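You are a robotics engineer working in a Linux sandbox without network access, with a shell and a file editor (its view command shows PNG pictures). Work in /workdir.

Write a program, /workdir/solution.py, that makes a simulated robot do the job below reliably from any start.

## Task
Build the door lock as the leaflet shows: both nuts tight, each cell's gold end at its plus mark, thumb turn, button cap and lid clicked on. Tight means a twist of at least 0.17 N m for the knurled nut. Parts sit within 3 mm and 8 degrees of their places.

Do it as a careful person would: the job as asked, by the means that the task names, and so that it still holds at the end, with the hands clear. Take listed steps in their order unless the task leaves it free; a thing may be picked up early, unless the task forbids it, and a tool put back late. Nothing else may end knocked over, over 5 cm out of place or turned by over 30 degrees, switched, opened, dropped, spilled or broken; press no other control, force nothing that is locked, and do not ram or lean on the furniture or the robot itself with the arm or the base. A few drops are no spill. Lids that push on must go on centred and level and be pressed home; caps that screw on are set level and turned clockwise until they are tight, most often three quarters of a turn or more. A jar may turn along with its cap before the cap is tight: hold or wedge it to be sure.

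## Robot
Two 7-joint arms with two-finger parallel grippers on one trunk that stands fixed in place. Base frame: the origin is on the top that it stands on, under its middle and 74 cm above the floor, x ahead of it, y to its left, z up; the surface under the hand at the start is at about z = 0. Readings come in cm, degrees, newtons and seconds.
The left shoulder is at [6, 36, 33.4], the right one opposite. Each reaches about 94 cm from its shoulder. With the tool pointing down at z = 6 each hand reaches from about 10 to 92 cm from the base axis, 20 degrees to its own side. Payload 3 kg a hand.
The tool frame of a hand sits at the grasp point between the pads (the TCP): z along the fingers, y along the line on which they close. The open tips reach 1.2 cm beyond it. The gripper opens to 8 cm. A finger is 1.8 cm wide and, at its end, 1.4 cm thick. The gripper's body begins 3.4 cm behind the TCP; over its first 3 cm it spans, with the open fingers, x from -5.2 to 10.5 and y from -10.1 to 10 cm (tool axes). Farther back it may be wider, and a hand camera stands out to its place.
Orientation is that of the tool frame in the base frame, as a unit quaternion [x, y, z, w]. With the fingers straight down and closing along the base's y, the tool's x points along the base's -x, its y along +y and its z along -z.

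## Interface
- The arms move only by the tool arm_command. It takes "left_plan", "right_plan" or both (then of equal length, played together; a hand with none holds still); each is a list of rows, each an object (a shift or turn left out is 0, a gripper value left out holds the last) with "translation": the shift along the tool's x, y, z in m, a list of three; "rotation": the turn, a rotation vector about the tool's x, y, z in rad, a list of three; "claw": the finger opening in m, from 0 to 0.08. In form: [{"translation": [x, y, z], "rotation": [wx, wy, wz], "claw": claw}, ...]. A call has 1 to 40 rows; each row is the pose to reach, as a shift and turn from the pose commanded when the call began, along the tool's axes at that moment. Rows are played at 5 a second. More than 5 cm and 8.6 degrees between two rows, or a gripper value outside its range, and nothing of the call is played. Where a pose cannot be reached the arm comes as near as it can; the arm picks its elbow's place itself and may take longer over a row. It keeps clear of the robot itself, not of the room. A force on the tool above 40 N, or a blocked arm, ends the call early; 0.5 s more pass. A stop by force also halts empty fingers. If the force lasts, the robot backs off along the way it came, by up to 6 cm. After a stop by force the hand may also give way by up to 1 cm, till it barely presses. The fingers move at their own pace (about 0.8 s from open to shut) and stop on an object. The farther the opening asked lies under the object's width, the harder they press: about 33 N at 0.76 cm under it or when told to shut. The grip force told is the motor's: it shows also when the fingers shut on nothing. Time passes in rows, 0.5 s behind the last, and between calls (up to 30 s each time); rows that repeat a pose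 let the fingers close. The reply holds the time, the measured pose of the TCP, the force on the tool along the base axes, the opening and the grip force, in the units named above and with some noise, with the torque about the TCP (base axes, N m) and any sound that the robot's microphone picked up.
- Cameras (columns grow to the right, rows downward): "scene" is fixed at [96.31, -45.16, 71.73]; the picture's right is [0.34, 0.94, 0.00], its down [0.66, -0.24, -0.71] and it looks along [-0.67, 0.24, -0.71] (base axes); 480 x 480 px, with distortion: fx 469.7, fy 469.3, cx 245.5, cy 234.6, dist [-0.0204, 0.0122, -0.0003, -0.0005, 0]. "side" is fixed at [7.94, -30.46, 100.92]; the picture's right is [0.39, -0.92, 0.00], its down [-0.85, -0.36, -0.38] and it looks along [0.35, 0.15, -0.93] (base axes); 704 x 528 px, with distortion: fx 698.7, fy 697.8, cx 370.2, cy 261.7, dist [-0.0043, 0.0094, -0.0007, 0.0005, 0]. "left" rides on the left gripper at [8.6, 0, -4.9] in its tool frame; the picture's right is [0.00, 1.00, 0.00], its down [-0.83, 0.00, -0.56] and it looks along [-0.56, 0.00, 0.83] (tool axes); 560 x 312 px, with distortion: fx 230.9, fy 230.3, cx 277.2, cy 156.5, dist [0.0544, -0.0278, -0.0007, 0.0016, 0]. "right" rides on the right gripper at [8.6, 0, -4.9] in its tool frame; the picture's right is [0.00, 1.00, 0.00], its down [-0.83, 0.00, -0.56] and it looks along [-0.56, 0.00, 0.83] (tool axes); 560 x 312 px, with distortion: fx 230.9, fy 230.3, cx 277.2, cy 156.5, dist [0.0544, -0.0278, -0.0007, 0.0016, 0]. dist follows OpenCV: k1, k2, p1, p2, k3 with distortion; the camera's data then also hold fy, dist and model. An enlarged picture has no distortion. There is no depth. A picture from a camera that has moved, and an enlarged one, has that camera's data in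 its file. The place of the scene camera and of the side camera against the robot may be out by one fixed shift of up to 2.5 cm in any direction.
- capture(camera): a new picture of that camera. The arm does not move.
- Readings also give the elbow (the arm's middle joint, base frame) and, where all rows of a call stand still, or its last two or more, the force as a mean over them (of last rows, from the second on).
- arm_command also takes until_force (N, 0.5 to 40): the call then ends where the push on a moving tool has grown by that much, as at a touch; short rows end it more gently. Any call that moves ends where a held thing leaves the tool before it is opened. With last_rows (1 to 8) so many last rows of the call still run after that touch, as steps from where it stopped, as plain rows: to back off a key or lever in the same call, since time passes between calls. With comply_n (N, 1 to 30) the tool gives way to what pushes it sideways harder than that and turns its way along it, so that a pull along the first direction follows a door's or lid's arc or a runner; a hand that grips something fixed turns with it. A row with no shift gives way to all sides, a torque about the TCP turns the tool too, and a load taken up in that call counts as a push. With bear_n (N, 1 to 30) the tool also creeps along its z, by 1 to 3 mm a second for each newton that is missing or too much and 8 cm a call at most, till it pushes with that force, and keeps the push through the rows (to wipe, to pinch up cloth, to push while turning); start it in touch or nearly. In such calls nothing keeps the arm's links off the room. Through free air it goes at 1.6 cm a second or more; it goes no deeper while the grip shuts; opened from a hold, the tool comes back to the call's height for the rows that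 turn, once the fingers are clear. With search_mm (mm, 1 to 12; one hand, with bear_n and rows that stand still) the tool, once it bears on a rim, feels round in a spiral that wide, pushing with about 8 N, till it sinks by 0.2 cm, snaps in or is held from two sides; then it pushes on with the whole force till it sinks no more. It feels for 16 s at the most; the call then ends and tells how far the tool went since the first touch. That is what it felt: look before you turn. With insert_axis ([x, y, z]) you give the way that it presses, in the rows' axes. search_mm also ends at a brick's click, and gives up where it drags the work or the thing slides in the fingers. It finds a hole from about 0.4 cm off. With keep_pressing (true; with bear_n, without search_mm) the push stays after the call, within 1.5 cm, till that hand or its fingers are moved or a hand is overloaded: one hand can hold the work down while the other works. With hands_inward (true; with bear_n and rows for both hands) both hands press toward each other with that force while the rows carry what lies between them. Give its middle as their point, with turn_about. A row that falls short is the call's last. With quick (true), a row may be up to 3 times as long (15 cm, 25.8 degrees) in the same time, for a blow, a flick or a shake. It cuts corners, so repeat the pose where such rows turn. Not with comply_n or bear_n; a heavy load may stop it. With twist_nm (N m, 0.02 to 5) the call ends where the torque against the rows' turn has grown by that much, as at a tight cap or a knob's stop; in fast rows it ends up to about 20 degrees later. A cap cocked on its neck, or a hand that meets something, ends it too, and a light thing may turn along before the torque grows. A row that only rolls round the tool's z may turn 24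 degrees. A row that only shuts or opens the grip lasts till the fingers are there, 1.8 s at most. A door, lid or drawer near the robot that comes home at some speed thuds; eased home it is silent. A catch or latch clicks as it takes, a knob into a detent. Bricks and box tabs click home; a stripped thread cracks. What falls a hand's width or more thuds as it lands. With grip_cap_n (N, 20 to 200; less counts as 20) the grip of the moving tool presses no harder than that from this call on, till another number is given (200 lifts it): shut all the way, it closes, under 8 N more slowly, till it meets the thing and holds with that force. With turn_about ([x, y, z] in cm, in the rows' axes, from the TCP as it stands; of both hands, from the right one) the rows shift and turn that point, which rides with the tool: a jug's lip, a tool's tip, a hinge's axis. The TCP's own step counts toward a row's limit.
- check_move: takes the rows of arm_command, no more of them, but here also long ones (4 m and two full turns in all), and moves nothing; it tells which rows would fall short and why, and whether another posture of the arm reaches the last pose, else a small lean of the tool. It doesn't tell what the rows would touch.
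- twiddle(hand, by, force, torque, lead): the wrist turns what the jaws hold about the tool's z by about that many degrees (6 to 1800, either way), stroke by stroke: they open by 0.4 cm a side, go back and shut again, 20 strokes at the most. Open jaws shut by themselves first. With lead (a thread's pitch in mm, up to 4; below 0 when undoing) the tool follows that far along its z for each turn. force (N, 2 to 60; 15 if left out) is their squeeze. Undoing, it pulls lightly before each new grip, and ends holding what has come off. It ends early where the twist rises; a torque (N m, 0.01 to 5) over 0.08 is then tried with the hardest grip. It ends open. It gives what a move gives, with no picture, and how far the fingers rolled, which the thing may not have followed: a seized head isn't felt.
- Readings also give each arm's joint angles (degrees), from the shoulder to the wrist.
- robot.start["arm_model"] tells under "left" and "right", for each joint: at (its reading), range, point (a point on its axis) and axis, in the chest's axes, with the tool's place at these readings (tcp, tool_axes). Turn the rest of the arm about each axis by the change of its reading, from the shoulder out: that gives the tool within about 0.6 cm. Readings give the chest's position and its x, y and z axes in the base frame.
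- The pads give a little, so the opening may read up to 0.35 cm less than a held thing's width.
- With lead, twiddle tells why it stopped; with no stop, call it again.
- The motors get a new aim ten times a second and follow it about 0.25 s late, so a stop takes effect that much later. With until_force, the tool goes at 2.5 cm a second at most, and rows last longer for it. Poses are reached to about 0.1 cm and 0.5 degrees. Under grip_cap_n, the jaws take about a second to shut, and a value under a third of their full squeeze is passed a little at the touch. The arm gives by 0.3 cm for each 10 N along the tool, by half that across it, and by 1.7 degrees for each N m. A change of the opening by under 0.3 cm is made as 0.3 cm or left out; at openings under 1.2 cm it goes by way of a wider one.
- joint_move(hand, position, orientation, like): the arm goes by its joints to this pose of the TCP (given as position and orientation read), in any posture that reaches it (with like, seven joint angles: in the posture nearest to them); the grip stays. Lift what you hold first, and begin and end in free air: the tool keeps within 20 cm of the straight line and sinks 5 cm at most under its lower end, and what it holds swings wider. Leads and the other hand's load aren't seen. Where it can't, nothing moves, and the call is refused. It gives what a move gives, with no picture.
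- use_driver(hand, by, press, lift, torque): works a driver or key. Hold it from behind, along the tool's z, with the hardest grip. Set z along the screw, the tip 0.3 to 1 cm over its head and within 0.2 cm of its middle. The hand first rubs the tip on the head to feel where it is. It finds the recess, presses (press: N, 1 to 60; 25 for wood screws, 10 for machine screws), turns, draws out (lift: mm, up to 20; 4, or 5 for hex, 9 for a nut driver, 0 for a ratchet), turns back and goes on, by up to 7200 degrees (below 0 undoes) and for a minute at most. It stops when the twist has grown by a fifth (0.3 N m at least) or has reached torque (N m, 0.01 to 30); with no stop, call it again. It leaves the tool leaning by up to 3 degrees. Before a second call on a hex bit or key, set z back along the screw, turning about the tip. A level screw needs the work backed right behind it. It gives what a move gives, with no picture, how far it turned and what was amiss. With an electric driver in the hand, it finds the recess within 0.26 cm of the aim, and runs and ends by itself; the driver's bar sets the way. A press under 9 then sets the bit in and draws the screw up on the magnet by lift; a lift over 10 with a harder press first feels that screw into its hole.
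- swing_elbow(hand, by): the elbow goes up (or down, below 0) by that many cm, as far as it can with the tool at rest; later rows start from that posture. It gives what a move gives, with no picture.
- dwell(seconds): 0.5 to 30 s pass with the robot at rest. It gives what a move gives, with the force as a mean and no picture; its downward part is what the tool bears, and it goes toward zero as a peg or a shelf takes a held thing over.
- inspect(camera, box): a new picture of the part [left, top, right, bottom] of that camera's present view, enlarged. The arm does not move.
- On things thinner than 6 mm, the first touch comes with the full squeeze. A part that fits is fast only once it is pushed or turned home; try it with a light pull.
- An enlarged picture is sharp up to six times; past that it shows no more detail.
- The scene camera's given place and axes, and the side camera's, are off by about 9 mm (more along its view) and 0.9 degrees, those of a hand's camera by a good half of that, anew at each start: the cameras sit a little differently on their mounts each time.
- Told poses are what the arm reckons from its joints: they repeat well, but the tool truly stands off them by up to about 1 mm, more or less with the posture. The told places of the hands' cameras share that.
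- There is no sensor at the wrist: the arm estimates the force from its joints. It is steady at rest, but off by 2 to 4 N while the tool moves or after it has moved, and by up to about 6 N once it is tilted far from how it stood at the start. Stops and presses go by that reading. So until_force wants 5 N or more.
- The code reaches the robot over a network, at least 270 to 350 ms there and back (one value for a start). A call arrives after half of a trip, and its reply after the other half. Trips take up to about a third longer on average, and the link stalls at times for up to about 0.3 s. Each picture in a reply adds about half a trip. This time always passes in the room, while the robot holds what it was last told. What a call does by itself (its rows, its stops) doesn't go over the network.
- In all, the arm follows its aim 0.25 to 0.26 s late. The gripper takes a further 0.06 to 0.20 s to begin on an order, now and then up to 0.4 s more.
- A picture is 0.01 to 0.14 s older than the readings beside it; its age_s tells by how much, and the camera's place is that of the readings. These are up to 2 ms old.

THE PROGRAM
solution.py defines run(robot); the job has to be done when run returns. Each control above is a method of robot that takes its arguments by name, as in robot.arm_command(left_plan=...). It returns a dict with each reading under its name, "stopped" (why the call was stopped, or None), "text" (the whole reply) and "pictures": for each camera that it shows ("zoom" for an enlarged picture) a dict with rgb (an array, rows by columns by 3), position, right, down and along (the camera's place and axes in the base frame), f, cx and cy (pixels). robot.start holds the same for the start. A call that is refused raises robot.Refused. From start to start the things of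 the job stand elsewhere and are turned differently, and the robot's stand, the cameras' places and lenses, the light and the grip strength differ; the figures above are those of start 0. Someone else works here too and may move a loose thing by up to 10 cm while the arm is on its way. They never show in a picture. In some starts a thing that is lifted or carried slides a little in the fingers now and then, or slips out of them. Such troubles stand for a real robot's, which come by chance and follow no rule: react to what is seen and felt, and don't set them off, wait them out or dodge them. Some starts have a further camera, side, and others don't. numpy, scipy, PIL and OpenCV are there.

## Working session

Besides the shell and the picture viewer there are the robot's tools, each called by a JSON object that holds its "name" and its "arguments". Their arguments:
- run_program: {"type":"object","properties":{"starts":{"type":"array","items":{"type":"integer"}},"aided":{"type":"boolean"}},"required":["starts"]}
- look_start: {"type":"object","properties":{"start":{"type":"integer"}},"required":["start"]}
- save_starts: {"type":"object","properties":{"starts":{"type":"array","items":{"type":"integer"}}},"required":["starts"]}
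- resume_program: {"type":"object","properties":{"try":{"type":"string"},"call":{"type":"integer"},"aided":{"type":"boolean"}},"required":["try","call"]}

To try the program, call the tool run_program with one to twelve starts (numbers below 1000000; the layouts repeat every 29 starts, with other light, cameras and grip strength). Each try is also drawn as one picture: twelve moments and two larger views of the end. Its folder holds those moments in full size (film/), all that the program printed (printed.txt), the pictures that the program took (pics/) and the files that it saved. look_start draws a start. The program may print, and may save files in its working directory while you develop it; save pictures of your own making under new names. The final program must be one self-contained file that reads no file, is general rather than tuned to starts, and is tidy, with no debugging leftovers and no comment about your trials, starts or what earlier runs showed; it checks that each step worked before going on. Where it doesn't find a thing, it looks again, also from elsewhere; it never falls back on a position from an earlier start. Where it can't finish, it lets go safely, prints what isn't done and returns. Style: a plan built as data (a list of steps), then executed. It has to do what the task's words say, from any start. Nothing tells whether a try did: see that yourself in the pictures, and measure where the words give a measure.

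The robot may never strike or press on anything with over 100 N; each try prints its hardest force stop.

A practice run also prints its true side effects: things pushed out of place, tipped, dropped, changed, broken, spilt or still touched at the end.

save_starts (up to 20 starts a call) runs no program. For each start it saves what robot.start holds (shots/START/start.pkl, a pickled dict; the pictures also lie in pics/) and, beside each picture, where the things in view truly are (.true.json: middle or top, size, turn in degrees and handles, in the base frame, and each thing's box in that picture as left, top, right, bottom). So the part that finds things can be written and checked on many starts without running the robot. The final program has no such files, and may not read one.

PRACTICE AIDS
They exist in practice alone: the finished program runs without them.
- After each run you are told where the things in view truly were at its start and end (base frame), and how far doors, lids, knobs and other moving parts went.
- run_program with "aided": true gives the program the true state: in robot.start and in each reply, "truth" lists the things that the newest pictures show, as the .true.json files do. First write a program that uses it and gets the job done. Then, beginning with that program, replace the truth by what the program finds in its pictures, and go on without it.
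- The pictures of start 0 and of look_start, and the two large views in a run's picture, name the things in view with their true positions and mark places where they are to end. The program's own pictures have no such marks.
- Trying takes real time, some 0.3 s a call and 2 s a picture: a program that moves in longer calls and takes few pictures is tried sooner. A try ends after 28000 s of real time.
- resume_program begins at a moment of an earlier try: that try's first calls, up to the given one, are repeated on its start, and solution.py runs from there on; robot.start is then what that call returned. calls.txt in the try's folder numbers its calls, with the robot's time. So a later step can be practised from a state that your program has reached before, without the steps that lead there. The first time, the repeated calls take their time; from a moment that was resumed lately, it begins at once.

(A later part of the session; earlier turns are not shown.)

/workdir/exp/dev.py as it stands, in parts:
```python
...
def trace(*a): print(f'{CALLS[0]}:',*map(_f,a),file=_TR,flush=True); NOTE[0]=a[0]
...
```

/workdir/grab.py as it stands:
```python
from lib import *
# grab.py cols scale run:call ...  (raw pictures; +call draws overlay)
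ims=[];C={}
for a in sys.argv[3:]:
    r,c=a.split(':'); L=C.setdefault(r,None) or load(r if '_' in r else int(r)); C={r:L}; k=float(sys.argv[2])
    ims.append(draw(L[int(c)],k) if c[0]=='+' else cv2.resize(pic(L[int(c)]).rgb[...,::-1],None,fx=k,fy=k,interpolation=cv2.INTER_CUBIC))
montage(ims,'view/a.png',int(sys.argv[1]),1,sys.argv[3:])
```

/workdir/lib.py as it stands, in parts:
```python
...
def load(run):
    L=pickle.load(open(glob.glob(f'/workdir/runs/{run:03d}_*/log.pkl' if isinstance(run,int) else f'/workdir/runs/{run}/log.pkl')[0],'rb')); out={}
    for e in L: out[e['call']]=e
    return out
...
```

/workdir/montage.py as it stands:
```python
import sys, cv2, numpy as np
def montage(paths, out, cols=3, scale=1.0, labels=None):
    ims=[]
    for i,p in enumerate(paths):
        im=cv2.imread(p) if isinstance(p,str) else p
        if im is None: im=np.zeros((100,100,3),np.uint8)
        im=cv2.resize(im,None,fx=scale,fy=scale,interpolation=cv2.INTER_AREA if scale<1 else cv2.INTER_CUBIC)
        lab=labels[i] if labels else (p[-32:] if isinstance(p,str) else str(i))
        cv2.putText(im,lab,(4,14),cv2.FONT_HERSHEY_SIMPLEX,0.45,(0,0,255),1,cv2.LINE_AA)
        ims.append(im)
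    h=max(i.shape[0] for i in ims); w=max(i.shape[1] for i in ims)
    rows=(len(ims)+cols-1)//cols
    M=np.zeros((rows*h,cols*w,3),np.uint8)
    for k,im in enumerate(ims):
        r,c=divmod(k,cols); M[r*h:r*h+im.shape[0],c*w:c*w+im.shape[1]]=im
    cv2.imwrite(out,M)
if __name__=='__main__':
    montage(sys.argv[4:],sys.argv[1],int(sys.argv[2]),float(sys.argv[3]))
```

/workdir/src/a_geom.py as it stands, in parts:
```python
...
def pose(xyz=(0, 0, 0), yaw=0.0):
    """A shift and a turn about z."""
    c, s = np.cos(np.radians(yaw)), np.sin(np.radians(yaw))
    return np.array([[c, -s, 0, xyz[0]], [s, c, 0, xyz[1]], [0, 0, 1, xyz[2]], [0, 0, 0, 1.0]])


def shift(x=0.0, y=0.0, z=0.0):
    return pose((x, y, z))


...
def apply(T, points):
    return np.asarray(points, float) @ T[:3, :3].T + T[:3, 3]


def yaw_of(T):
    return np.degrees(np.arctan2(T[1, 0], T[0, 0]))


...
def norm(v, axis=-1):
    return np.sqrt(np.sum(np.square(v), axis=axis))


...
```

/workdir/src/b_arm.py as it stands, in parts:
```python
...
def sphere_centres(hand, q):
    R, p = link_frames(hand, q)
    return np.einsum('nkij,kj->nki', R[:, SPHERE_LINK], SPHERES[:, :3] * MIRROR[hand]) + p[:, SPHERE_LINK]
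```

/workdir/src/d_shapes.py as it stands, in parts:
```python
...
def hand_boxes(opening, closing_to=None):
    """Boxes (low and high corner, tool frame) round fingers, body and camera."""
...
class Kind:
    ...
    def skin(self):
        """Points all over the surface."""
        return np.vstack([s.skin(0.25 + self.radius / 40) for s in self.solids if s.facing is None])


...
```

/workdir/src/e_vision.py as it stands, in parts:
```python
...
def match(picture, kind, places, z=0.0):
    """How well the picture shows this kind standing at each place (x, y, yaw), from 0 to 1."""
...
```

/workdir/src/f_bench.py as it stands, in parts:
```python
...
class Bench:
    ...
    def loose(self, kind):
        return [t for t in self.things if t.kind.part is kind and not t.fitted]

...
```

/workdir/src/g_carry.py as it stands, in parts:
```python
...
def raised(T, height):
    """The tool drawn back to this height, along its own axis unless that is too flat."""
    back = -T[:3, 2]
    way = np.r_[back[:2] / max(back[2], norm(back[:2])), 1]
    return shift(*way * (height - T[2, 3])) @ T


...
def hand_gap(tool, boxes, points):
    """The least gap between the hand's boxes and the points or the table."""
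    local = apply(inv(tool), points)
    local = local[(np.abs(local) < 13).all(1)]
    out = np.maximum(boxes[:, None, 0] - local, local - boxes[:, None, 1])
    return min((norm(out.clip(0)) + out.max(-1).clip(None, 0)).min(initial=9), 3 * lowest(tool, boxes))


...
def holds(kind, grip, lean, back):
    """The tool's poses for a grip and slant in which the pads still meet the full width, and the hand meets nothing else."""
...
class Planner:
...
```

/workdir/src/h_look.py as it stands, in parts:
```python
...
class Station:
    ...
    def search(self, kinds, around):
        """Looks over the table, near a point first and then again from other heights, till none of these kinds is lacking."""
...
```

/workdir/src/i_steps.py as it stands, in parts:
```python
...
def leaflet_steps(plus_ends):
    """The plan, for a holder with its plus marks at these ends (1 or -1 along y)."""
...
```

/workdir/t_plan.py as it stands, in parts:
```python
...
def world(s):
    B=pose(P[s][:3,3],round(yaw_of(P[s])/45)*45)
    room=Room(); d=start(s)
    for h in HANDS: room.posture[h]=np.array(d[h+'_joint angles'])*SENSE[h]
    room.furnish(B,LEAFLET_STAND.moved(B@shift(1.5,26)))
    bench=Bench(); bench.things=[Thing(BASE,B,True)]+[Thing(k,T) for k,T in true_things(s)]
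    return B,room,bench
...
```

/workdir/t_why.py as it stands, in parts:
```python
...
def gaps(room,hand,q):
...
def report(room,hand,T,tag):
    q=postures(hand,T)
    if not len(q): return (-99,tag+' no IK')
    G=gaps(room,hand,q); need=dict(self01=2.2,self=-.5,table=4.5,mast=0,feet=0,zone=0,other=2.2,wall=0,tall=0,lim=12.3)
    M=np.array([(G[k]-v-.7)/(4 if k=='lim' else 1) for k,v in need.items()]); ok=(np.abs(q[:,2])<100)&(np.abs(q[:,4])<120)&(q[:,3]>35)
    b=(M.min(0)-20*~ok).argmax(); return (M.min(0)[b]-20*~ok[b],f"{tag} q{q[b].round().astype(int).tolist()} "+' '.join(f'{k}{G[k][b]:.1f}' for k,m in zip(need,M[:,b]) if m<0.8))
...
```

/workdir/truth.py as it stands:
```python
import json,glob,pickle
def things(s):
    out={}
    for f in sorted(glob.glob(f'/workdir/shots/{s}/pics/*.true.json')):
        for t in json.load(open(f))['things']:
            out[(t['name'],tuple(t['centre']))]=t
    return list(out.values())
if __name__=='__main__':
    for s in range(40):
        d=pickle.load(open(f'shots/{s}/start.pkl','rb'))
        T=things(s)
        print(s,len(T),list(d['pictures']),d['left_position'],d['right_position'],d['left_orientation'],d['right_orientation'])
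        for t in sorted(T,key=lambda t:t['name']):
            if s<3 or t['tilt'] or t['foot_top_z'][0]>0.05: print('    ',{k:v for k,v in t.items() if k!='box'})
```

View /workdir/view/a.png

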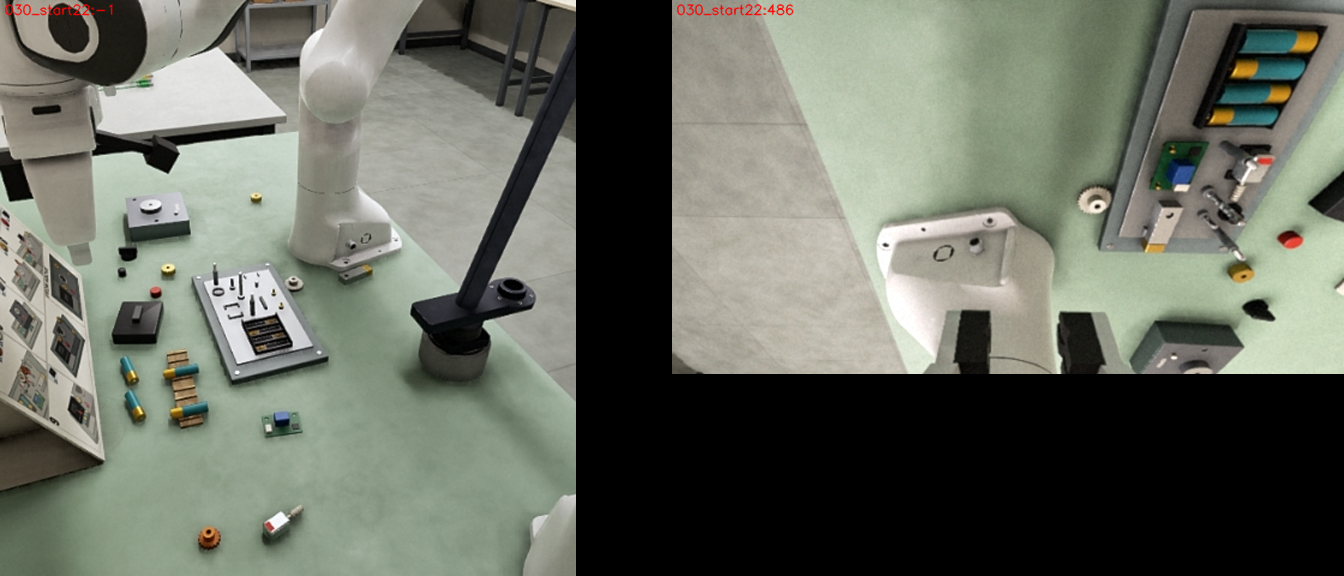

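```bash
cd /workdir && cat > t_y.py <<'E'
from t_why import *
B,room,bench=world(2)
q=np.array([68.9, 44.9, 8.8, 100.8, 15.5, 34.8, -99.8])*SENSE['left']; print({k:v.round(1).tolist() for k,v in gaps(room,'left',q[None]).items()}, {h:q.tolist() for h,q in room.parked.items()})
c=sphere_centres('left',q[None])[0]; v=np.stack([norm((c-SHOULDER['right'])[:,:2]),c[:,2]],-1)-FOOT_ZONE; g=norm(v.clip(0))+v.max(-1).clip(None,0)-SPHERES[:,3]; print([(SPHERES[k].round(1).tolist(),g[k].round(1)) for k in np.argsort(g)[:3]])
B,room,bench=world(9); pl=Planner(room,bench)
for st in leaflet_steps((1,-1,1,-1)):
    L=bench.loose(st.kind)
    if st.kind is CAP: break
    L[0].at=B@st.seat; L[0].fitted=True
th=bench.loose(CAP)[0]; pts=bench.skin(th.xy,12,[th]); R=[]
for g in CAP.grips: print([(l,b,len(holds(CAP,g,l,b))) for l in (25,35,45,53) for b in (0,.5,.8)])
for h in HANDS:
  R=[]
  for lean in (15,25,35,45,53,-15,-25):
    for side in (0,2.5,-2.5):
      for hold in holds(CAP,CAP.grips[0],lean,0.5*np.sign(lean)) or holds(CAP,CAP.grips[0],lean,0):
        for y in range(0,360,15):
            T=th.at@pose(yaw=y)@hold@shift(y=side); hg=hand_gap(T,hand_boxes(8 if side else 2.6,1.9),pts)
            a=report(room,h,T,'low'); b=report(room,h,raised(T,CAP.lift+2*abs(T[2,0])),'high') if a[0]>-5 else (-99,'')
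            R.append((min(a[0],b[0]),f'{h} lean{lean} side{side} hg{hg:.1f} yaw{yaw_of(T@POINTING_DOWN):.0f} | {a[1]} | {b[1]}'))
  for m,t in sorted(R,key=lambda r:-r[0])[:9]: print(f'  {m:.1f}',t)
E
python t_y.py
```

```text
{'self01': [33.2], 'self': [11.1], 'table': [10.6], 'mast': [11.0], 'feet': [5.0], 'zone': [0.8], 'other': [3.3], 'wall': [22.4], 'tall': [26.1], 'lim': [54.1]} {'left': [-15.0, -20.0, 0.0, 85.0, 0.0, 115.0, 0.0], 'right': [-135.0, -30.0, 0.0, 125.0, 0.0, 85.0, 0.0]}
[([-3.0, 0.0, 14.7, 2.3], np.float64(0.8)), ([-3.0, 0.0, 11.7, 2.3], np.float64(1.5)), ([0.0, -4.0, 14.0, 3.3], np.float64(2.4))]
[(25, 0, 1), (25, 0.5, 1), (25, 0.8, 1), (35, 0, 1), (35, 0.5, 1), (35, 0.8, 0), (45, 0, 1), (45, 0.5, 0), (45, 0.8, 0), (53, 0, 1), (53, 0.5, 0), (53, 0.8, 0)]
[(25, 0, 1), (25, 0.5, 1), (25, 0.8, 1), (35, 0, 1), (35, 0.5, 1), (35, 0.8, 0), (45, 0, 1), (45, 0.5, 1), (45, 0.8, 0), (53, 0, 1), (53, 0.5, 1), (53, 0.8, 0)]
  2.4 left lean53 side-2.5 hg-2.7 yaw46 | low q[-37, 70, -45, 88, -30, 22, -71]  | high q[-10, 58, -59, 107, -13, 28, -83] 
  2.0 left lean53 side-2.5 hg-2.7 yaw31 | low q[-49, 68, -30, 75, -38, 45, -63]  | high q[-19, 64, -54, 87, -8, 50, -79] 
  2.0 left lean-25 side-2.5 hg-1.5 yaw166 | low q[-45, 72, -44, 68, 23, 66, 113]  | high q[-43, 70, -53, 56, 27, 82, 113] 
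  1.9 left lean-25 side2.5 hg-1.2 yaw-164 | low q[-48, 72, -39, 68, 16, 51, 89]  | high q[-36, 66, -52, 71, 24, 62, 85] 
  1.7 left lean-25 side2.5 hg-1.2 yaw-149 | low q[-48, 67, -36, 78, 12, 39, 77]  | high q[-30, 61, -54, 85, 26, 49, 69] 
  1.5 left lean45 side-2.5 hg-2.2 yaw46 | low q[-33, 74, -49, 89, 4, 20, -99]  | high q[-20, 48, -49, 106, -20, 29, -83] 
  1.5 left lean53 side-2.5 hg-2.6 yaw16 | low q[-53, 75, -27, 58, -28, 64, -63]  | high q[-58, 65, 2, 52, -52, 87, -59] 
  1.5 left lean-25 side-2.5 hg-1.1 yaw-179 | low q[-43, 67, -41, 78, 18, 54, 101]  | high q[-33, 65, -56, 75, 27, 69, 97] 
  1.2 left lean-25 side0 hg-1.1 yaw-179 | low q[-47, 72, -42, 69, 19, 58, 101]  | high q[-37, 70, -57, 65, 30, 73, 97] 
  1.6 right lean53 side2.5 hg-3.2 yaw-14 | low q[88, 67, -61, 155, 67, 95, -41]  | high q[79, 61, -81, 140, 43, 105, -37] 
  1.5 right lean53 side-2.5 hg-2.7 yaw31 | low q[-78, 70, 63, 155, -72, 101, 39]  | high q[-67, 62, 82, 141, -46, 107, 35] 
  1.5 right lean53 side-2.5 hg-2.6 yaw16 | low q[-86, 69, 62, 154, -67, 97, 43]  | high q[-76, 63, 82, 140, -43, 106, 39] 
  1.4 right lean53 side2.5 hg-3.0 yaw-29 | low q[81, 67, -62, 155, 71, 99, -37]  | high q[70, 59, -82, 141, 46, 107, -33] 
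  1.2 right lean53 side-2.5 hg-2.7 yaw46 | low q[-72, 72, 63, 156, -77, 107, 35]  | high q[-59, 67, 84, 142, -51, 113, 35] 
  1.1 right lean53 side2.5 hg-1.3 yaw-44 | low q[74, 68, -63, 157, 76, 104, -33]  | high q[62, 65, -84, 143, 51, 112, -33] 
  1.1 right lean53 side2.5 hg-2.9 yaw1 | low q[-83, 65, 59, 156, -59, 82, 51]  | high q[90, 62, -81, 140, 41, 103, -41] 
  0.9 right lean53 side-2.5 hg-2.2 yaw1 | low q[-88, 59, 58, 156, -59, 83, 43]  | high q[-87, 64, 81, 140, -41, 104, 43] 
  0.8 right lean53 side0 hg-2.7 yaw1 | low q[94, 69, -60, 155, 63, 90, -49] zone1.5 | high q[87, 64, -81, 140, 40, 103, -45] 
```

```bash
cd /workdir && cat > t_y.py <<'E'
from lib import *
import re
P=pickle.load(open('plates.pkl','rb'))
for d in sorted(glob.glob('runs/0[1-3][0-9]_*')):
    try: T=open(d+'/trace.txt').read().splitlines()
    except FileNotFoundError: continue
    s=int(d.split('start')[1])%29; last=None; n=sum('grip [' in l for l in T); out=[]
    for l in T:
        m=re.search(r'examine ([a-z ]+) \[([^\]]*)\]',l)
        if m: last=np.array(m[2].split(),float)
        m=re.search(r'DROPPED ([a-z ]+) \[([^\]]*)\] (.*)',l)
        if m:
            h=np.array(m[2].split(),float); tr=eval(m[3]); 
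            p=min(tr,key=lambda t:norm(np.array(t[0][:2])-h[:2])) if tr else None
            f=lambda v:apply(inv(P[s]),v)[:2].round().astype(int).tolist()
            out.append(f'{m[1]} from{f(last)} hand{f(h)}z{h[2]:.0f} '+(f'lies{f(np.array(p[0]))}z{p[0][2]} t{p[1]}' if p else ''))
    if n>5: print(d[5:],n,'grips;',' | '.join(out))
E
python t_y.py
```

```text
015_start0 20 grips; bolt from[9, -12] hand[9, -11]z11 lies[8, -12]z0.0 t0 | nut from[29, 0] hand[29, 0]z12 lies[25, -1]z0.0 t180
015_start1 19 grips; small gear from[-14, 9] hand[-14, 9]z13 lies[-14, 9]z0.0 t0 | nut from[-27, 12] hand[-27, 12]z12 lies[-21, 13]z0.4 t90
015_start2 10 grips; 
015_start3 19 grips; nut from[26, 1] hand[26, 1]z9 lies[26, 1]z0.0 t0
015_start5 12 grips; 
020_start0 18 grips; bolt from[9, -12] hand[16, 8]z18 lies[16, 9]z0.0 t0 | nut from[35, 14] hand[10, 16]z26 lies[7, 20]z1.2 t84
020_start1 17 grips; bolt from[18, 1] hand[-28, 27]z21 lies[-26, 27]z0.0 t0 | nut from[39, -3] hand[42, 4]z21 lies[53, -10]z0.3 t40
020_start4 21 grips; 
020_start6 21 grips; bolt from[16, -13] hand[15, -13]z16 lies[15, -15]z0.0 t3
021_start7 9 grips; 
021_start8 7 grips; 
025_start0 19 grips; button cap from[24, 6] hand[15, 15]z12 lies[15, 15]z0.0 t0
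025_start1 30 grips; cell from[-19, 6] hand[-33, 18]z7 lies[-33, 17]z0.1 t28 | bolt from[18, 1] hand[15, 0]z10 lies[18, 0]z0.0 t0 | cover from[36, 24] hand[36, 23]z12 lies[36, 24]z0.0 t0
025_start19 23 grips; nut from[29, -5] hand[22, 0]z13 lies[23, 0]z0.1 t0
025_start2 22 grips; 
025_start22 6 grips; 
025_start9 22 grips; 
030_start1 26 grips; button cap from[-27, 12] hand[-27, 12]z10 lies[-27, 11]z0.3 t85
030_start2 38 grips; cell from[-27, 12] hand[-12, 3]z13 lies[-21, 4]z0.0 t63 | cell from[-13, 20] hand[-10, 12]z12 lies[-8, 12]z0.0 t150 | bolt from[38, -9] hand[40, -6]z13 lies[39, -6]z0.0 t0 | bolt from[39, -6] hand[40, -6]z4 lies[39, -6]z0.0 t0 | board from[-13, -15] hand[-3, -9]z13 lies[-3, -10]z0.0 t0 | large gear from[-27, 29] hand[-37, 32]z13 lies[-32, 29]z0.3 t124 | large gear from[-27, 9] hand[-25, 10]z13 lies[-21, 12]z0.3 t124
030_start22 12 grips; cell from[-6, 21] hand[-4, 7]z12 lies[-5, 10]z0.0 t158
030_start7 21 grips; 
```

```bash
cd /workdir && sed -n 41,232p src/e_vision.py; grep -n "class Picture" -A75 src/a_geom.py
```

```text
    if colour not in picture.shades:
        tones, table = picture.shades['tones'], picture.shades['table']
        beyond = [np.maximum(lo - value, value - hi) / soft
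                  for value, (lo, hi), soft in zip(tones, COLOURS[colour], (0.3, 0.06, 0.06))]
        own = (1 - np.max(beyond, axis=0)).clip(0, 1)
        if colour == 'black':
            own = np.maximum(own, 0.65 * shade(picture, 'dark'))
        else:
            own = np.maximum(own, 0.25) * (1 - 0.9 * table)
        if colour in ('gold', 'steel', 'white'):
            warm = colour == 'gold' and tones[1] - tones[2] > 0.14
            own = np.maximum(own, picture.shades['glare'] * (0.6 + 0.25 * warm))
        picture.shades[colour] = own
    return picture.shades[colour]


@cache
def probes(kind):
    """Points by colour on what shows of a kind from above, places that ring it, and the points of its rim next to them."""
    cell = kind.radius / 50
    corner = kind.points.min(0)[:2] - 22 * cell
    size = ((np.ptp(kind.points, axis=0)[1::-1]) / cell).astype(int) + 45
    grid = np.stack(np.meshgrid(*map(np.arange, size[::-1])), -1) * cell + corner
    which, top = np.zeros(size, np.uint8), np.zeros(size)
    for k, solid in enumerate(kind.solids):
        up = solid.planes if solid.facing is None else np.array([np.r_[solid.facing, -solid.facing @ solid.points[0]]])
        up = up[up[:, 2] > 0.05]
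        rim = cv2.convexHull(((solid.points[:, :2] - corner) / cell * 16).astype(np.int32))
        height = np.min(-(grid @ up[:, :2].T + up[:, 3]) / up[:, 2], axis=-1, initial=99)
        shows = (cv2.fillConvexPoly(0 * which, rim, 1, shift=4) > 0) & (height > top - 0.02) & (height < 99)
        which[shows], top[shows] = k + 1, height[shows]
    surface = np.dstack([grid, top])

    def spread(mask, count):
        cells = np.argwhere(mask)
        chosen, gap = [0], norm(cells - cells[0])
        while len(chosen) < min(count, len(cells)):
            chosen.append(gap.argmax())
            gap = np.minimum(gap, norm(cells - cells[chosen[-1]]))
        return tuple(cells[chosen].T)

    inner = {}
    for colour in sorted({s.colour for s in kind.solids} - {''}):
        mask = np.isin(which, [k + 1 for k, s in enumerate(kind.solids) if s.colour == colour])
        depth = ndimage.distance_transform_edt(mask) * cell
        if depth.max() > 0.15:
            count = int(np.clip(np.sqrt(mask.sum()) / 2.5, 4, 30))
            inner[colour] = surface[spread(depth >= min(0.15 + kind.radius / 30, 0.6 * depth.max()), count)]
    away, nearest = ndimage.distance_transform_edt(which == 0, return_indices=True)
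    ring = spread(np.abs(away - min(0.25 / cell + 2, 20)) < 1, 24)
    return inner, grid[ring], surface[tuple(nearest)][ring]


def match(picture, kind, places, z=0.0):
    """How well the picture shows this kind standing at each place (x, y, yaw), from 0 to 1."""
    view = inv(picture.at).astype(np.float32)
    c, s = (f(np.radians(places[:, 2:])).astype(np.float32) for f in (np.cos, np.sin))
    x, y = places[:, :1].astype(np.float32), places[:, 1:2].astype(np.float32)

    def turned(p):
        p = p.astype(np.float32)
        return c * p[:, 0] - s * p[:, 1], s * p[:, 0] + c * p[:, 1]

    def seen(image, p, height):
        dx, dy = turned(p)
        world = np.stack([x + dx, y + dy, 0 * dx + z + height], -1, dtype=np.float32)
        uv = picture.pixels(world @ view[:3, :3].T + view[:3, 3]).astype(np.float32)
        return np.vstack([cv2.remap(image, part, None, cv2.INTER_LINEAR)
                          for part in np.array_split(uv, 1 + len(uv) // 30000)]).mean(1)

    inner, ring, rim = probes(kind)
    fresh = 1 - 0.6 * picture.known * (z < 1 and kind is not CELL)
    shares = [seen(shade(picture, colour) * fresh, p, p[:, 2]) for colour, p in inner.items()]
    weights = np.sqrt([len(p) for p in inner.values()])
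    inside = np.exp(np.average(np.log(np.array(shares) * 0.9 + 0.1), axis=0, weights=weights))
    if z > 1:
        return inside
    dx, dy = turned(ring - rim[:, :2])
    behind = dx * (picture.at[0, 3] - x) + dy * (picture.at[1, 3] - y) < 0
    around = seen(np.maximum(shade(picture, 'table'), 0.9 * picture.known), ring, rim[:, 2] * behind)
    return inside * (0.15 + 0.85 * around ** 2)


def spot(picture, kind, middle, reach, count=1, yaws=None, z=0.0, usable=None):
    """The best matches (score, pose) of a kind that stands at height z within reach of a point."""
    step = max(0.25, kind.radius / 9)
    line = np.arange(-reach, reach + step / 2, step)
    grid = np.stack(np.meshgrid(line, line), -1).reshape(-1, 2) + np.asarray(middle)[:2]
    inner = probes(kind)[0]
    colour = min(inner, key=lambda name: (name in ('white', 'steel', 'grey', 'paper', 'gold'), -len(inner[name])))
    key = inner[colour][norm(inner[colour] - inner[colour].mean(0)).argmin()]
    local = apply(inv(picture.at), np.c_[grid, np.full(len(grid), z + key[2])])
    uv = picture.pixels(local)
    ahead = picture.inside(uv) & (local[:, 2] > 3)
    seeds = grid[ahead][shade(picture, colour)[tuple(np.rint(uv[ahead, ::-1]).astype(int).T)] > 0.55]
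    if usable:
        seeds = seeds[usable(np.c_[seeds, np.full(len(seeds), z + key[2])])]
    seeds = seeds[::1 + len(seeds) // 2500]
    places = np.vstack([np.c_[seeds - pose(yaw=yaw)[:2, :2] @ key[:2], np.full(len(seeds), yaw)]
                        for yaw in (np.arange(0, kind.period, ROUND) if yaws is None else yaws)])
    found = []
    scores = match(picture, kind, places, z) if len(places) else np.zeros(0)
    while len(found) < count + 1 and len(scores) and scores.max() > 0.2:
        best = places[scores.argmax()]
        scores[norm(places[:, :2] - best[:2]) < min(kind.radius, 1.2 + kind.radius / 4)] = 0
        for scale in (1, 0.5, 0.25):
            near = best + scale * np.array(list(itertools.product(
                step * np.arange(-2, 3) / 2, step * np.arange(-2, 3) / 2, [0] if kind.period == ROUND else [-8, -4, 0, 4, 8])))
            value = match(picture, kind, near, z)
            best = np.average(near, axis=0, weights=np.exp((value - value.max()) / 0.01))
        found.append((float(value.max()), pose((*best[:2], z), best[2])))
    return sorted(found, key=lambda item: -item[0])


# ---------------------------------------------------------------- fitting a shape to the edges in pictures

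def outline(picture, solids, T, hiding):
    """Points on the edges that should show, and the edges' normals in the picture."""
    view = inv(picture.at) @ T
    eye = inv(view)[:3, 3]
    points, normals = [np.zeros((0, 3))], [np.zeros((0, 2))]
    for solid in solids:
        local = apply(view, solid.points)
        toward = eye - solid.points[0]
        if not solid.sharp or local[:, 2].min() < 0.5 or solid.facing is not None and toward @ solid.facing < 0.15 * norm(toward):
            continue
        flat = local[:, :2] / local[:, 2:] * picture.focal
        first = cv2.convexHull(flat.astype(np.float32), returnPoints=False)[:, 0]
        second = np.roll(first, -1)
        run = flat[second] - flat[first]
        ends = np.r_[0, np.cumsum(norm(run))]
        at = np.arange(2, ends[-1], max(4, ends[-1] / 250))
        side = np.searchsorted(ends, at) - 1
        share = ((at - ends[side]) / norm(run[side]))[:, None]
        points.append(solid.points[first[side]] * (1 - share) + solid.points[second[side]] * share)
        normals.append(run[side, ::-1] * [1, -1] / norm(run[side])[:, None])
    points, normals = np.vstack(points), np.vstack(normals)
    local = apply(view, points)
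    keep = picture.inside(picture.pixels(local), 4) & (norm(local[:, :2]) < 1.5 * local[:, 2])
    keep[keep] = ~blocked(eye, points[keep], solids)
    keep[keep] = ~blocked(picture.at[:3, 3], apply(T, points[keep]), hiding)
    return points[keep], normals[keep]


def nearest_edges(picture, uv, normals, reach):
    """The offsets along the normals of the best edges within `reach` pixels, and their contrast."""
    pitch = max(0.5, reach.max() / 30)
    lag = max(1, round(1 / pitch))
    steps = np.arange(-int(reach.max() / pitch) - lag - 1, int(reach.max() / pitch) + lag + 2) * pitch
    along = normals[:, ::-1] * [-1, 1]
    profile = sum(sample(picture.light, (uv + k * along)[:, None] + steps[:, None] * normals[:, None]) for k in (-1, 0, 1)) / 3
    rise, contrast = (norm(p[:, 2 * lag:] - p[:, :-2 * lag]) for p in (profile, tone(profile)))
    steps = steps[lag:-lag]
    peaks = contrast[:, 1:-1] * (rise[:, 1:-1] >= rise[:, :-2]) * (rise[:, 1:-1] > rise[:, 2:])
    peaks *= np.abs(steps[1:-1]) <= reach[:, None]
    best = np.argmax(np.sqrt(peaks) * np.exp(-(steps[1:-1] / reach[:, None]) ** 2), axis=1)
    rows = np.arange(len(uv))
    before, top, after = (rise[rows, best + k] for k in range(3))
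    between_steps = (0.5 * (before - after) / np.minimum(before - 2 * top + after, -1e-9)).clip(-0.5, 0.5)
    return steps[best + 1] + pitch * between_steps, peaks[rows, best]


def fit(views, solids, guess, spread, reach=0.3, start=None):
    """The pose that lays a shape on the edges of the views (picture, solids in the way), and the share of edges found.

    `spread` tells how far the pose may be off the guess, along and about the shape's axes.
    """
    T = guess if start is None else start
    trust = 1 / np.square(np.array(spread, float))
    found = 0.0
    for span in np.geomspace(reach, 0.06, 3 + int(np.log2(reach / 0.06) * 1.5)):
        slopes, misses, weights, scales, hits = [], [], [], [], []
        for picture, hiding in views:
            points, normals = outline(picture, solids, T, hiding)
            if len(points) < 8:
                continue
            view = inv(picture.at) @ T
            local = apply(view, points)
            uv, size = picture.pixels(local), local[:, 2] / picture.focal[0]
            offset, contrast = nearest_edges(picture, uv, normals, np.maximum(span / size, 1.6))
            moves = [picture.pixels(apply(view @ twist(v), points)) - uv for v in 1e-3 * np.eye(6)]
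            slopes.append(np.array([(m * normals).sum(1) * size / 1e-3 for m in moves]).T)
            misses.append(offset * size)
            scales.append(np.maximum(span / 3.5, 0.6 * size))
            hits.append(contrast > 0.6)
            weights.append(hits[-1] * np.minimum(contrast / 2, 1) * min(1, 150 / len(points)) / (0.03 ** 2 + size ** 2 / 2))
        if not slopes:
            return T, 0.0
        J, miss, weight, scale, hit = (np.concatenate(a) for a in (slopes, misses, weights, scales, hits))
        step, off = np.zeros(6), untwist(inv(guess) @ T)
        for ease in (3, 2, 1.5, 1, 1, 1):
            w = weight / (1 + ((miss - J @ step) / (ease * scale)) ** 2) ** 2
168:class Picture:
169-    """A picture with the model of its camera. `at` is the camera's pose: x right, y down, z ahead.
170-
171-    A hand's picture also knows the pose of the tool.
172-    """
173-
174-    def __init__(self, data):
175-        self.rgb = data['rgb']
176-        self.height, self.width = self.rgb.shape[:2]
177-        self.focal = np.array([data['f'], data.get('fy', data['f'])], float)
178-        self.centre = np.array([data['cx'], data['cy']], float)
179-        self.dist = np.array(data.get('dist', np.zeros(5)), float)
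180-        self.told = pose(data['position'])
181-        axes = np.column_stack([data['right'], data['down'], data['along']])
182-        self.told[:3, :3] = Rotation.from_matrix(axes).as_matrix()
183-        self.at, self.tool = self.told, None
184-        self.shades = {}
185-        self.known = np.zeros((self.height, self.width), np.float32)
186-
187-    @cached_property
188-    def light(self):
189-        """The picture in linear light, in which blur leaves an edge in its place."""
190-        return cv2.GaussianBlur((self.rgb.astype(np.float32) / 255) ** 2.2, (0, 0), 0.7)
191-
192-    def pixels(self, local):
193-        """Where points in the camera's own frame show."""
194-        xy = local[..., :2] / np.maximum(local[..., 2:], 1e-2)
195-        if self.dist.any():
196-            k1, k2, p1, p2, _ = self.dist
197-            x, y = xy[..., 0].clip(-3, 3), xy[..., 1].clip(-3, 3)
198-            r2 = np.minimum(x * x + y * y, 2.3)
199-            gain = 1 + k1 * r2 + k2 * r2 * r2
200-            xy = np.stack([x * gain + 2 * p1 * x * y + p2 * (r2 + 2 * x * x),
201-                           y * gain + 2 * p2 * x * y + p1 * (r2 + 2 * y * y)], -1)
202-        return xy * self.focal + self.centre - 0.5
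203-
204-    def project(self, points):
205-        return self.pixels(apply(inv(self.at), points))
206-
207-    def inside(self, uv, border=0):
208-        return np.all((uv >= border) & (uv <= [self.width - 1 - border, self.height - 1 - border]), axis=-1)
209-
210-    def account_for(self, solids):
211-        """Marks the pixels that these solids cover as `known`."""
212-        for solid in solids:
213-            local = apply(inv(self.at), solid.points)
214-            if local[:, 2].min() > 1:
215-                cv2.fillConvexPoly(self.known, cv2.convexHull(np.rint(self.pixels(local)).astype(np.int32)), 1)
216-
217-    def on_level(self, uv, z):
218-        """The points at height z that show at these pixels."""
219-        K = np.array([[self.focal[0], 0, self.centre[0] - 0.5], [0, self.focal[1], self.centre[1] - 0.5], [0, 0, 1]])
220-        xy = cv2.undistortPoints(np.array(uv, float).reshape(-1, 1, 2), K, self.dist)[:, 0]
221-        rays = np.c_[xy, np.ones(len(xy))] @ self.at[:3, :3].T
222-        return self.at[:3, 3] + rays * ((z - self.at[2, 3]) / np.minimum(rays[:, 2], -1e-3))[:, None]
223-
224-
225-def tone(light):
226-    """Brightness with the dark tones spread, for judging contrast."""
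227-    return np.sqrt(255 * light ** (1 / 2.2) + 12)
228-
229-
230-def sample(image, uv):
231-    return cv2.remap(image, uv[..., 0].astype(np.float32), uv[..., 1].astype(np.float32), cv2.INTER_LINEAR,
232-                     borderMode=cv2.BORDER_REPLICATE)
```

```bash
cd /workdir && cat > t_y.py <<'E'
import glob,re,numpy as np
for d in sorted(glob.glob('runs/0[2-3][0-9]_*')):
    try: T=open(d+'/trace.txt').read().splitlines()
    except FileNotFoundError: continue
    out=[];n=0
    for l in T:
        m=re.search(r'== ([a-z ]+?) (direct|relay|righting)',l)
        if m: k=m[1]+m[2][:3]
        m=re.search(r'(\d+): in hand \[([^\]]*)\] (\S+) \[([^\]]*)\] (\S+)',l)
        if m:
            n+=1; a,b=(np.array(m[i].split(),float) for i in (2,4)); ea,eb=float(m[3]),float(m[5]); v=b if eb>ea+.08 else a
            if abs(v[0])>.17 or abs(v[2])>.15 or abs(v[4])>3 or max(ea,eb)<.5: out.append(f'{m[1]} {k} x{v[0]:.2f} z{v[2]:.2f} t{v[4]:.0f} e{max(ea,eb):.1f}')
    if n>5: print(d[5:],n,' | '.join(out))
E
python t_y.py; sed -n 334,338p runs/030_start2/calls.txt;  sed -n 351,354p runs/030_start2/calls.txt; awk -F: '$1>=330 && $1<=356' runs/030_start2/trace.txt | cut -c1-330 | grep -v "examine\|hit"
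```

```text
020_start0 16 591 motordir x-0.03 z0.20 t0 e0.8 | 697 nutdir x-0.23 z0.30 t-0 e0.8
020_start1 15 298 motordir x-0.03 z0.17 t0 e0.9 | 831 nutrel x-0.55 z0.59 t-13 e0.6
020_start4 21 291 cellrel x-0.24 z0.10 t0 e1.0
020_start6 20 243 buzzerrel x-0.20 z0.07 t5 e1.0 | 343 boardrel x-0.09 z0.35 t-0 e0.9
021_start7 11 78 liddir x0.27 z-0.16 t-0 e1.0 | 286 liddir x0.26 z-0.12 t0 e0.8 | 366 liddir x0.61 z-0.32 t0 e0.5
021_start8 13 153 liddir x-0.18 z0.48 t-0 e1.0 | 190 liddir x-1.60 z0.84 t-0 e1.0 | 212 liddir x-0.01 z0.25 t-0 e0.9 | 257 liddir x0.05 z0.19 t-1 e1.0 | 339 liddir x-0.07 z0.34 t0 e0.8 | 431 liddir x-0.22 z0.25 t6 e0.9 | 493 liddir x-0.34 z0.24 t-0 e0.7
025_start0 20 
025_start1 29 120 celldir x-0.10 z0.26 t0 e1.0 | 267 boltrel x0.04 z0.27 t0 e0.8 | 776 nutrig x-0.44 z0.38 t-0 e1.0 | 872 nutrig x-0.01 z0.25 t0 e0.9
025_start19 22 217 celldir x0.07 z0.61 t-0 e0.9 | 252 celldir x-0.11 z0.22 t-0 e1.0 | 912 thumb turndir x0.08 z0.31 t-0 e1.0
025_start2 23 294 boltrel x-0.24 z0.15 t-0 e0.7 | 608 coverdir x0.01 z0.47 t0 e0.8 | 638 nutrel x0.16 z0.16 t-0 e0.7
025_start22 6 
025_start9 22 175 cellrel x-0.23 z0.05 t0 e1.0 | 280 boltdir x0.19 z-0.06 t-1 e0.9 | 376 boltdir x0.23 z-0.12 t-0 e0.9
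030_start1 27 158 cellrel x-0.14 z0.13 t-4 e0.9 | 359 large geardir x0.92 z-0.48 t-9 e0.6 | 375 large geardir x-0.90 z0.90 t10 e1.0 | 825 button caprig x-0.38 z0.45 t-0 e1.0
030_start2 32 184 cellrel x-0.08 z0.11 t-5 e0.9 | 377 boltrel x0.06 z0.29 t-3 e0.8 | 480 motordir x-0.01 z0.22 t0 e0.8 | 548 large gearrig x-0.23 z0.25 t3 e0.7 | 785 large gearrig x-0.10 z0.19 t-0 e0.5 | 1447 liddir x0.24 z-0.10 t-10 e0.9
030_start22 11 
030_start7 23 266 boltdir x0.18 z-0.13 t-0 e0.9 | 425 small geardir x-0.07 z-0.07 t5 e0.9
334 642.8 s arm_command
335 644.7 s arm_command
336 647.2 s arm_command
337 648.1 s arm_command
338 649.9 s arm_command
351 672.9 s arm_command
352 674.8 s arm_command
353 676.4 s arm_command
354 677.4 s arm_command
333: near [-0.05 0.01 -0.05 -0.00 -0.00 0.12] 0.92 TRUE [-0.03 0.15 -0.10] 1 tilt 0
335: grip [0.04 -0.04 0.05 -0.01 -0.21 -0.07] 6.36 6.40 [24.90]
336:    >> arm_command thud stopped in row 9 (right hand): the held thing left the tool; the commanded pose is now the measured one
336:    !! trouble: the right hand did not get where it was sent heard: thud | stopped in row 9 (right hand): the held thing left the tool; the commanded pose is now the measured one {'right_position': [24.46, -63.18, 13.33], 'right_force': [0.4, -1.5, -0.3], 'right_joint angles': [-48.5, -7.1, -5.9, 159.5, -8.5, 41.9, -13.3]}
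337: DROPPED bolt [24.46 -63.19 13.33] [([24.2, -62.9, 0.0], 0)]
340: station right [39.00 -6.00 0.70] 653.00
342: == bolt relay right 11.97 6.40 15.00 653.00
350: near [-0.02 0.03 0.03 -0.01 -0.00 0.08] 0.66 TRUE [0.18 0.06 -0.02] -0 tilt 0
352: grip [-0.03 0.01 0.03 -0.07 0.11 0.13] 6.36 6.40 [25.20]
353:    >> arm_command None stopped in row 5 (right hand): the held thing left the tool; the commanded pose is now the measured one
353:    !! trouble: the right hand did not get where it was sent stopped in row 5 (right hand): the held thing left the tool; the commanded pose is now the measured one {'right_position': [25.0, -63.44, 4.4], 'right_force': [0.1, -1.3, 0.0], 'right_joint angles': [-42.8, 12.0, -10.8, 156.8, 0.3, 26.3, -188.8]}
354: DROPPED bolt [25.00 -63.44 4.40] [([24.3, -62.9, 0.0], 0)]
```

```bash
cd /workdir && cat runs/030_*/trace.txt runs/025_*/trace.txt | python -c "
import sys,re,numpy as np
A={'over seat':[],'grip':[]}
for l in sys.stdin:
    m=re.match(r'\d+: (over seat|grip) \[([^\]]*)\]',l)
    if m: A[m[1]].append(np.array(m[2].split(),float))
for k,v in A.items():
    v=np.array(v); print(k,len(v),np.percentile(np.hypot(v[:,0],v[:,1]),[50,80,95,100]).round(2),np.percentile(np.abs(v[:,3:]).max(1),[50,95,100]).round(2))
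"; awk -F: '$1>=350 && $1<=385' runs/030_start1/trace.txt | cut -c1-170 | grep -v "examine\|hit"; python grab.py 3 0.8 030_start1:359 030_start1:375 030_start2:1447
```

```text
over seat 139 [0.04 0.06 0.08 0.25] [0.2  0.33 0.5 ]
grip 219 [0.04 0.05 0.07 0.15] [0.2  0.27 0.36]
350: near [-0.04 0.00 -0.05 -0.00 0.00 -0.80] 0.78 TRUE [0.02 -0.10 -0.05] -6 tilt 0
352: grip [-0.02 -0.02 -0.02 0.06 -0.10 0.15] 1.38 1.70 [40.40]
357: BIAS 0.20 -0.00
359: in hand [0.95 0.05 -0.67 -0.00 -0.00 0.09] 0.50 [0.92 0.02 -0.48 0.15 -9.20 0.07] 0.64 1.38
360: host [0.05 0.07 -0.02 0.00 -0.00 -0.04] 0.53
361: over seat [0.03 0.10 -0.33 -0.19 0.36 -0.02] [3.20 0.90 5.50]
362: down True [-0.03 -0.05 5.28] [1.70 -0.90 0.60] FALSE [0.79 0.15 -4.42] -7 tilt 10
363: slid False [0.06 -0.15 5.29] [0.00 -3.00 2.90]
364: down True [0.16 -0.05 5.31] [1.10 -0.60 -0.30] FALSE [0.59 0.15 -4.52] -7 tilt 9
365: slid False [-0.08 -0.26 5.24] [-2.10 -0.80 2.00]
366: down True [-0.03 -0.19 5.28] [0.40 -0.70 -0.80] FALSE [0.79 0.35 -4.42] -7 tilt 9
367: slid False [-0.11 0.04 5.29] [1.70 0.60 3.70]
368: down True [-0.14 -0.00 5.28] [1.50 -1.60 -0.10] FALSE [0.89 0.15 -4.42] -7 tilt 10
369: slid False [0.17 -0.06 5.31] [-2.10 -4.30 2.50]
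370: down True [0.21 0.01 5.33] [-0.40 -2.10 -0.80] FALSE [0.49 0.15 -4.52] -7 tilt 10
371: slid False [-0.30 -0.06 5.22] [-0.10 1.80 3.10]
372: down True [-0.33 -0.09 5.20] [0.50 -0.30 -1.40] FALSE [0.99 0.25 -4.42] 7 tilt 11
373: BIAS -0.12 -0.16
375: in hand [-0.86 -0.01 0.74 0.00 0.00 -0.07] 0.54 [-0.90 -0.02 0.90 0.23 10.35 0.08] 0.97 1.38
376: host [0.03 0.07 -0.04 -0.00 -0.00 -0.16] 0.60
377: over seat [-0.01 -0.01 -0.04 -0.02 -0.18 0.33] [-0.40 -1.40 -1.70]
378: down True [0.09 -0.07 2.19] [4.20 -4.50 0.60] FALSE [-0.08 0.09 -2.24] -7 tilt 0
379: slid False [0.10 -0.06 2.01] [-0.10 -3.80 -0.50]
380: down False [0.12 -0.09 0.04] [3.30 -4.90 1.90] TRUE [-0.08 0.09 -0.14] -7 tilt 0
384: seated [0.02 -0.05 -0.02 0.17 -0.16 0.01] 0.59 0.80 0.83 TRUE [0.02 0.00 0.00] -7 tilt 0
384: == small gear direct left 7.38 1.30 0.00 732.40
```

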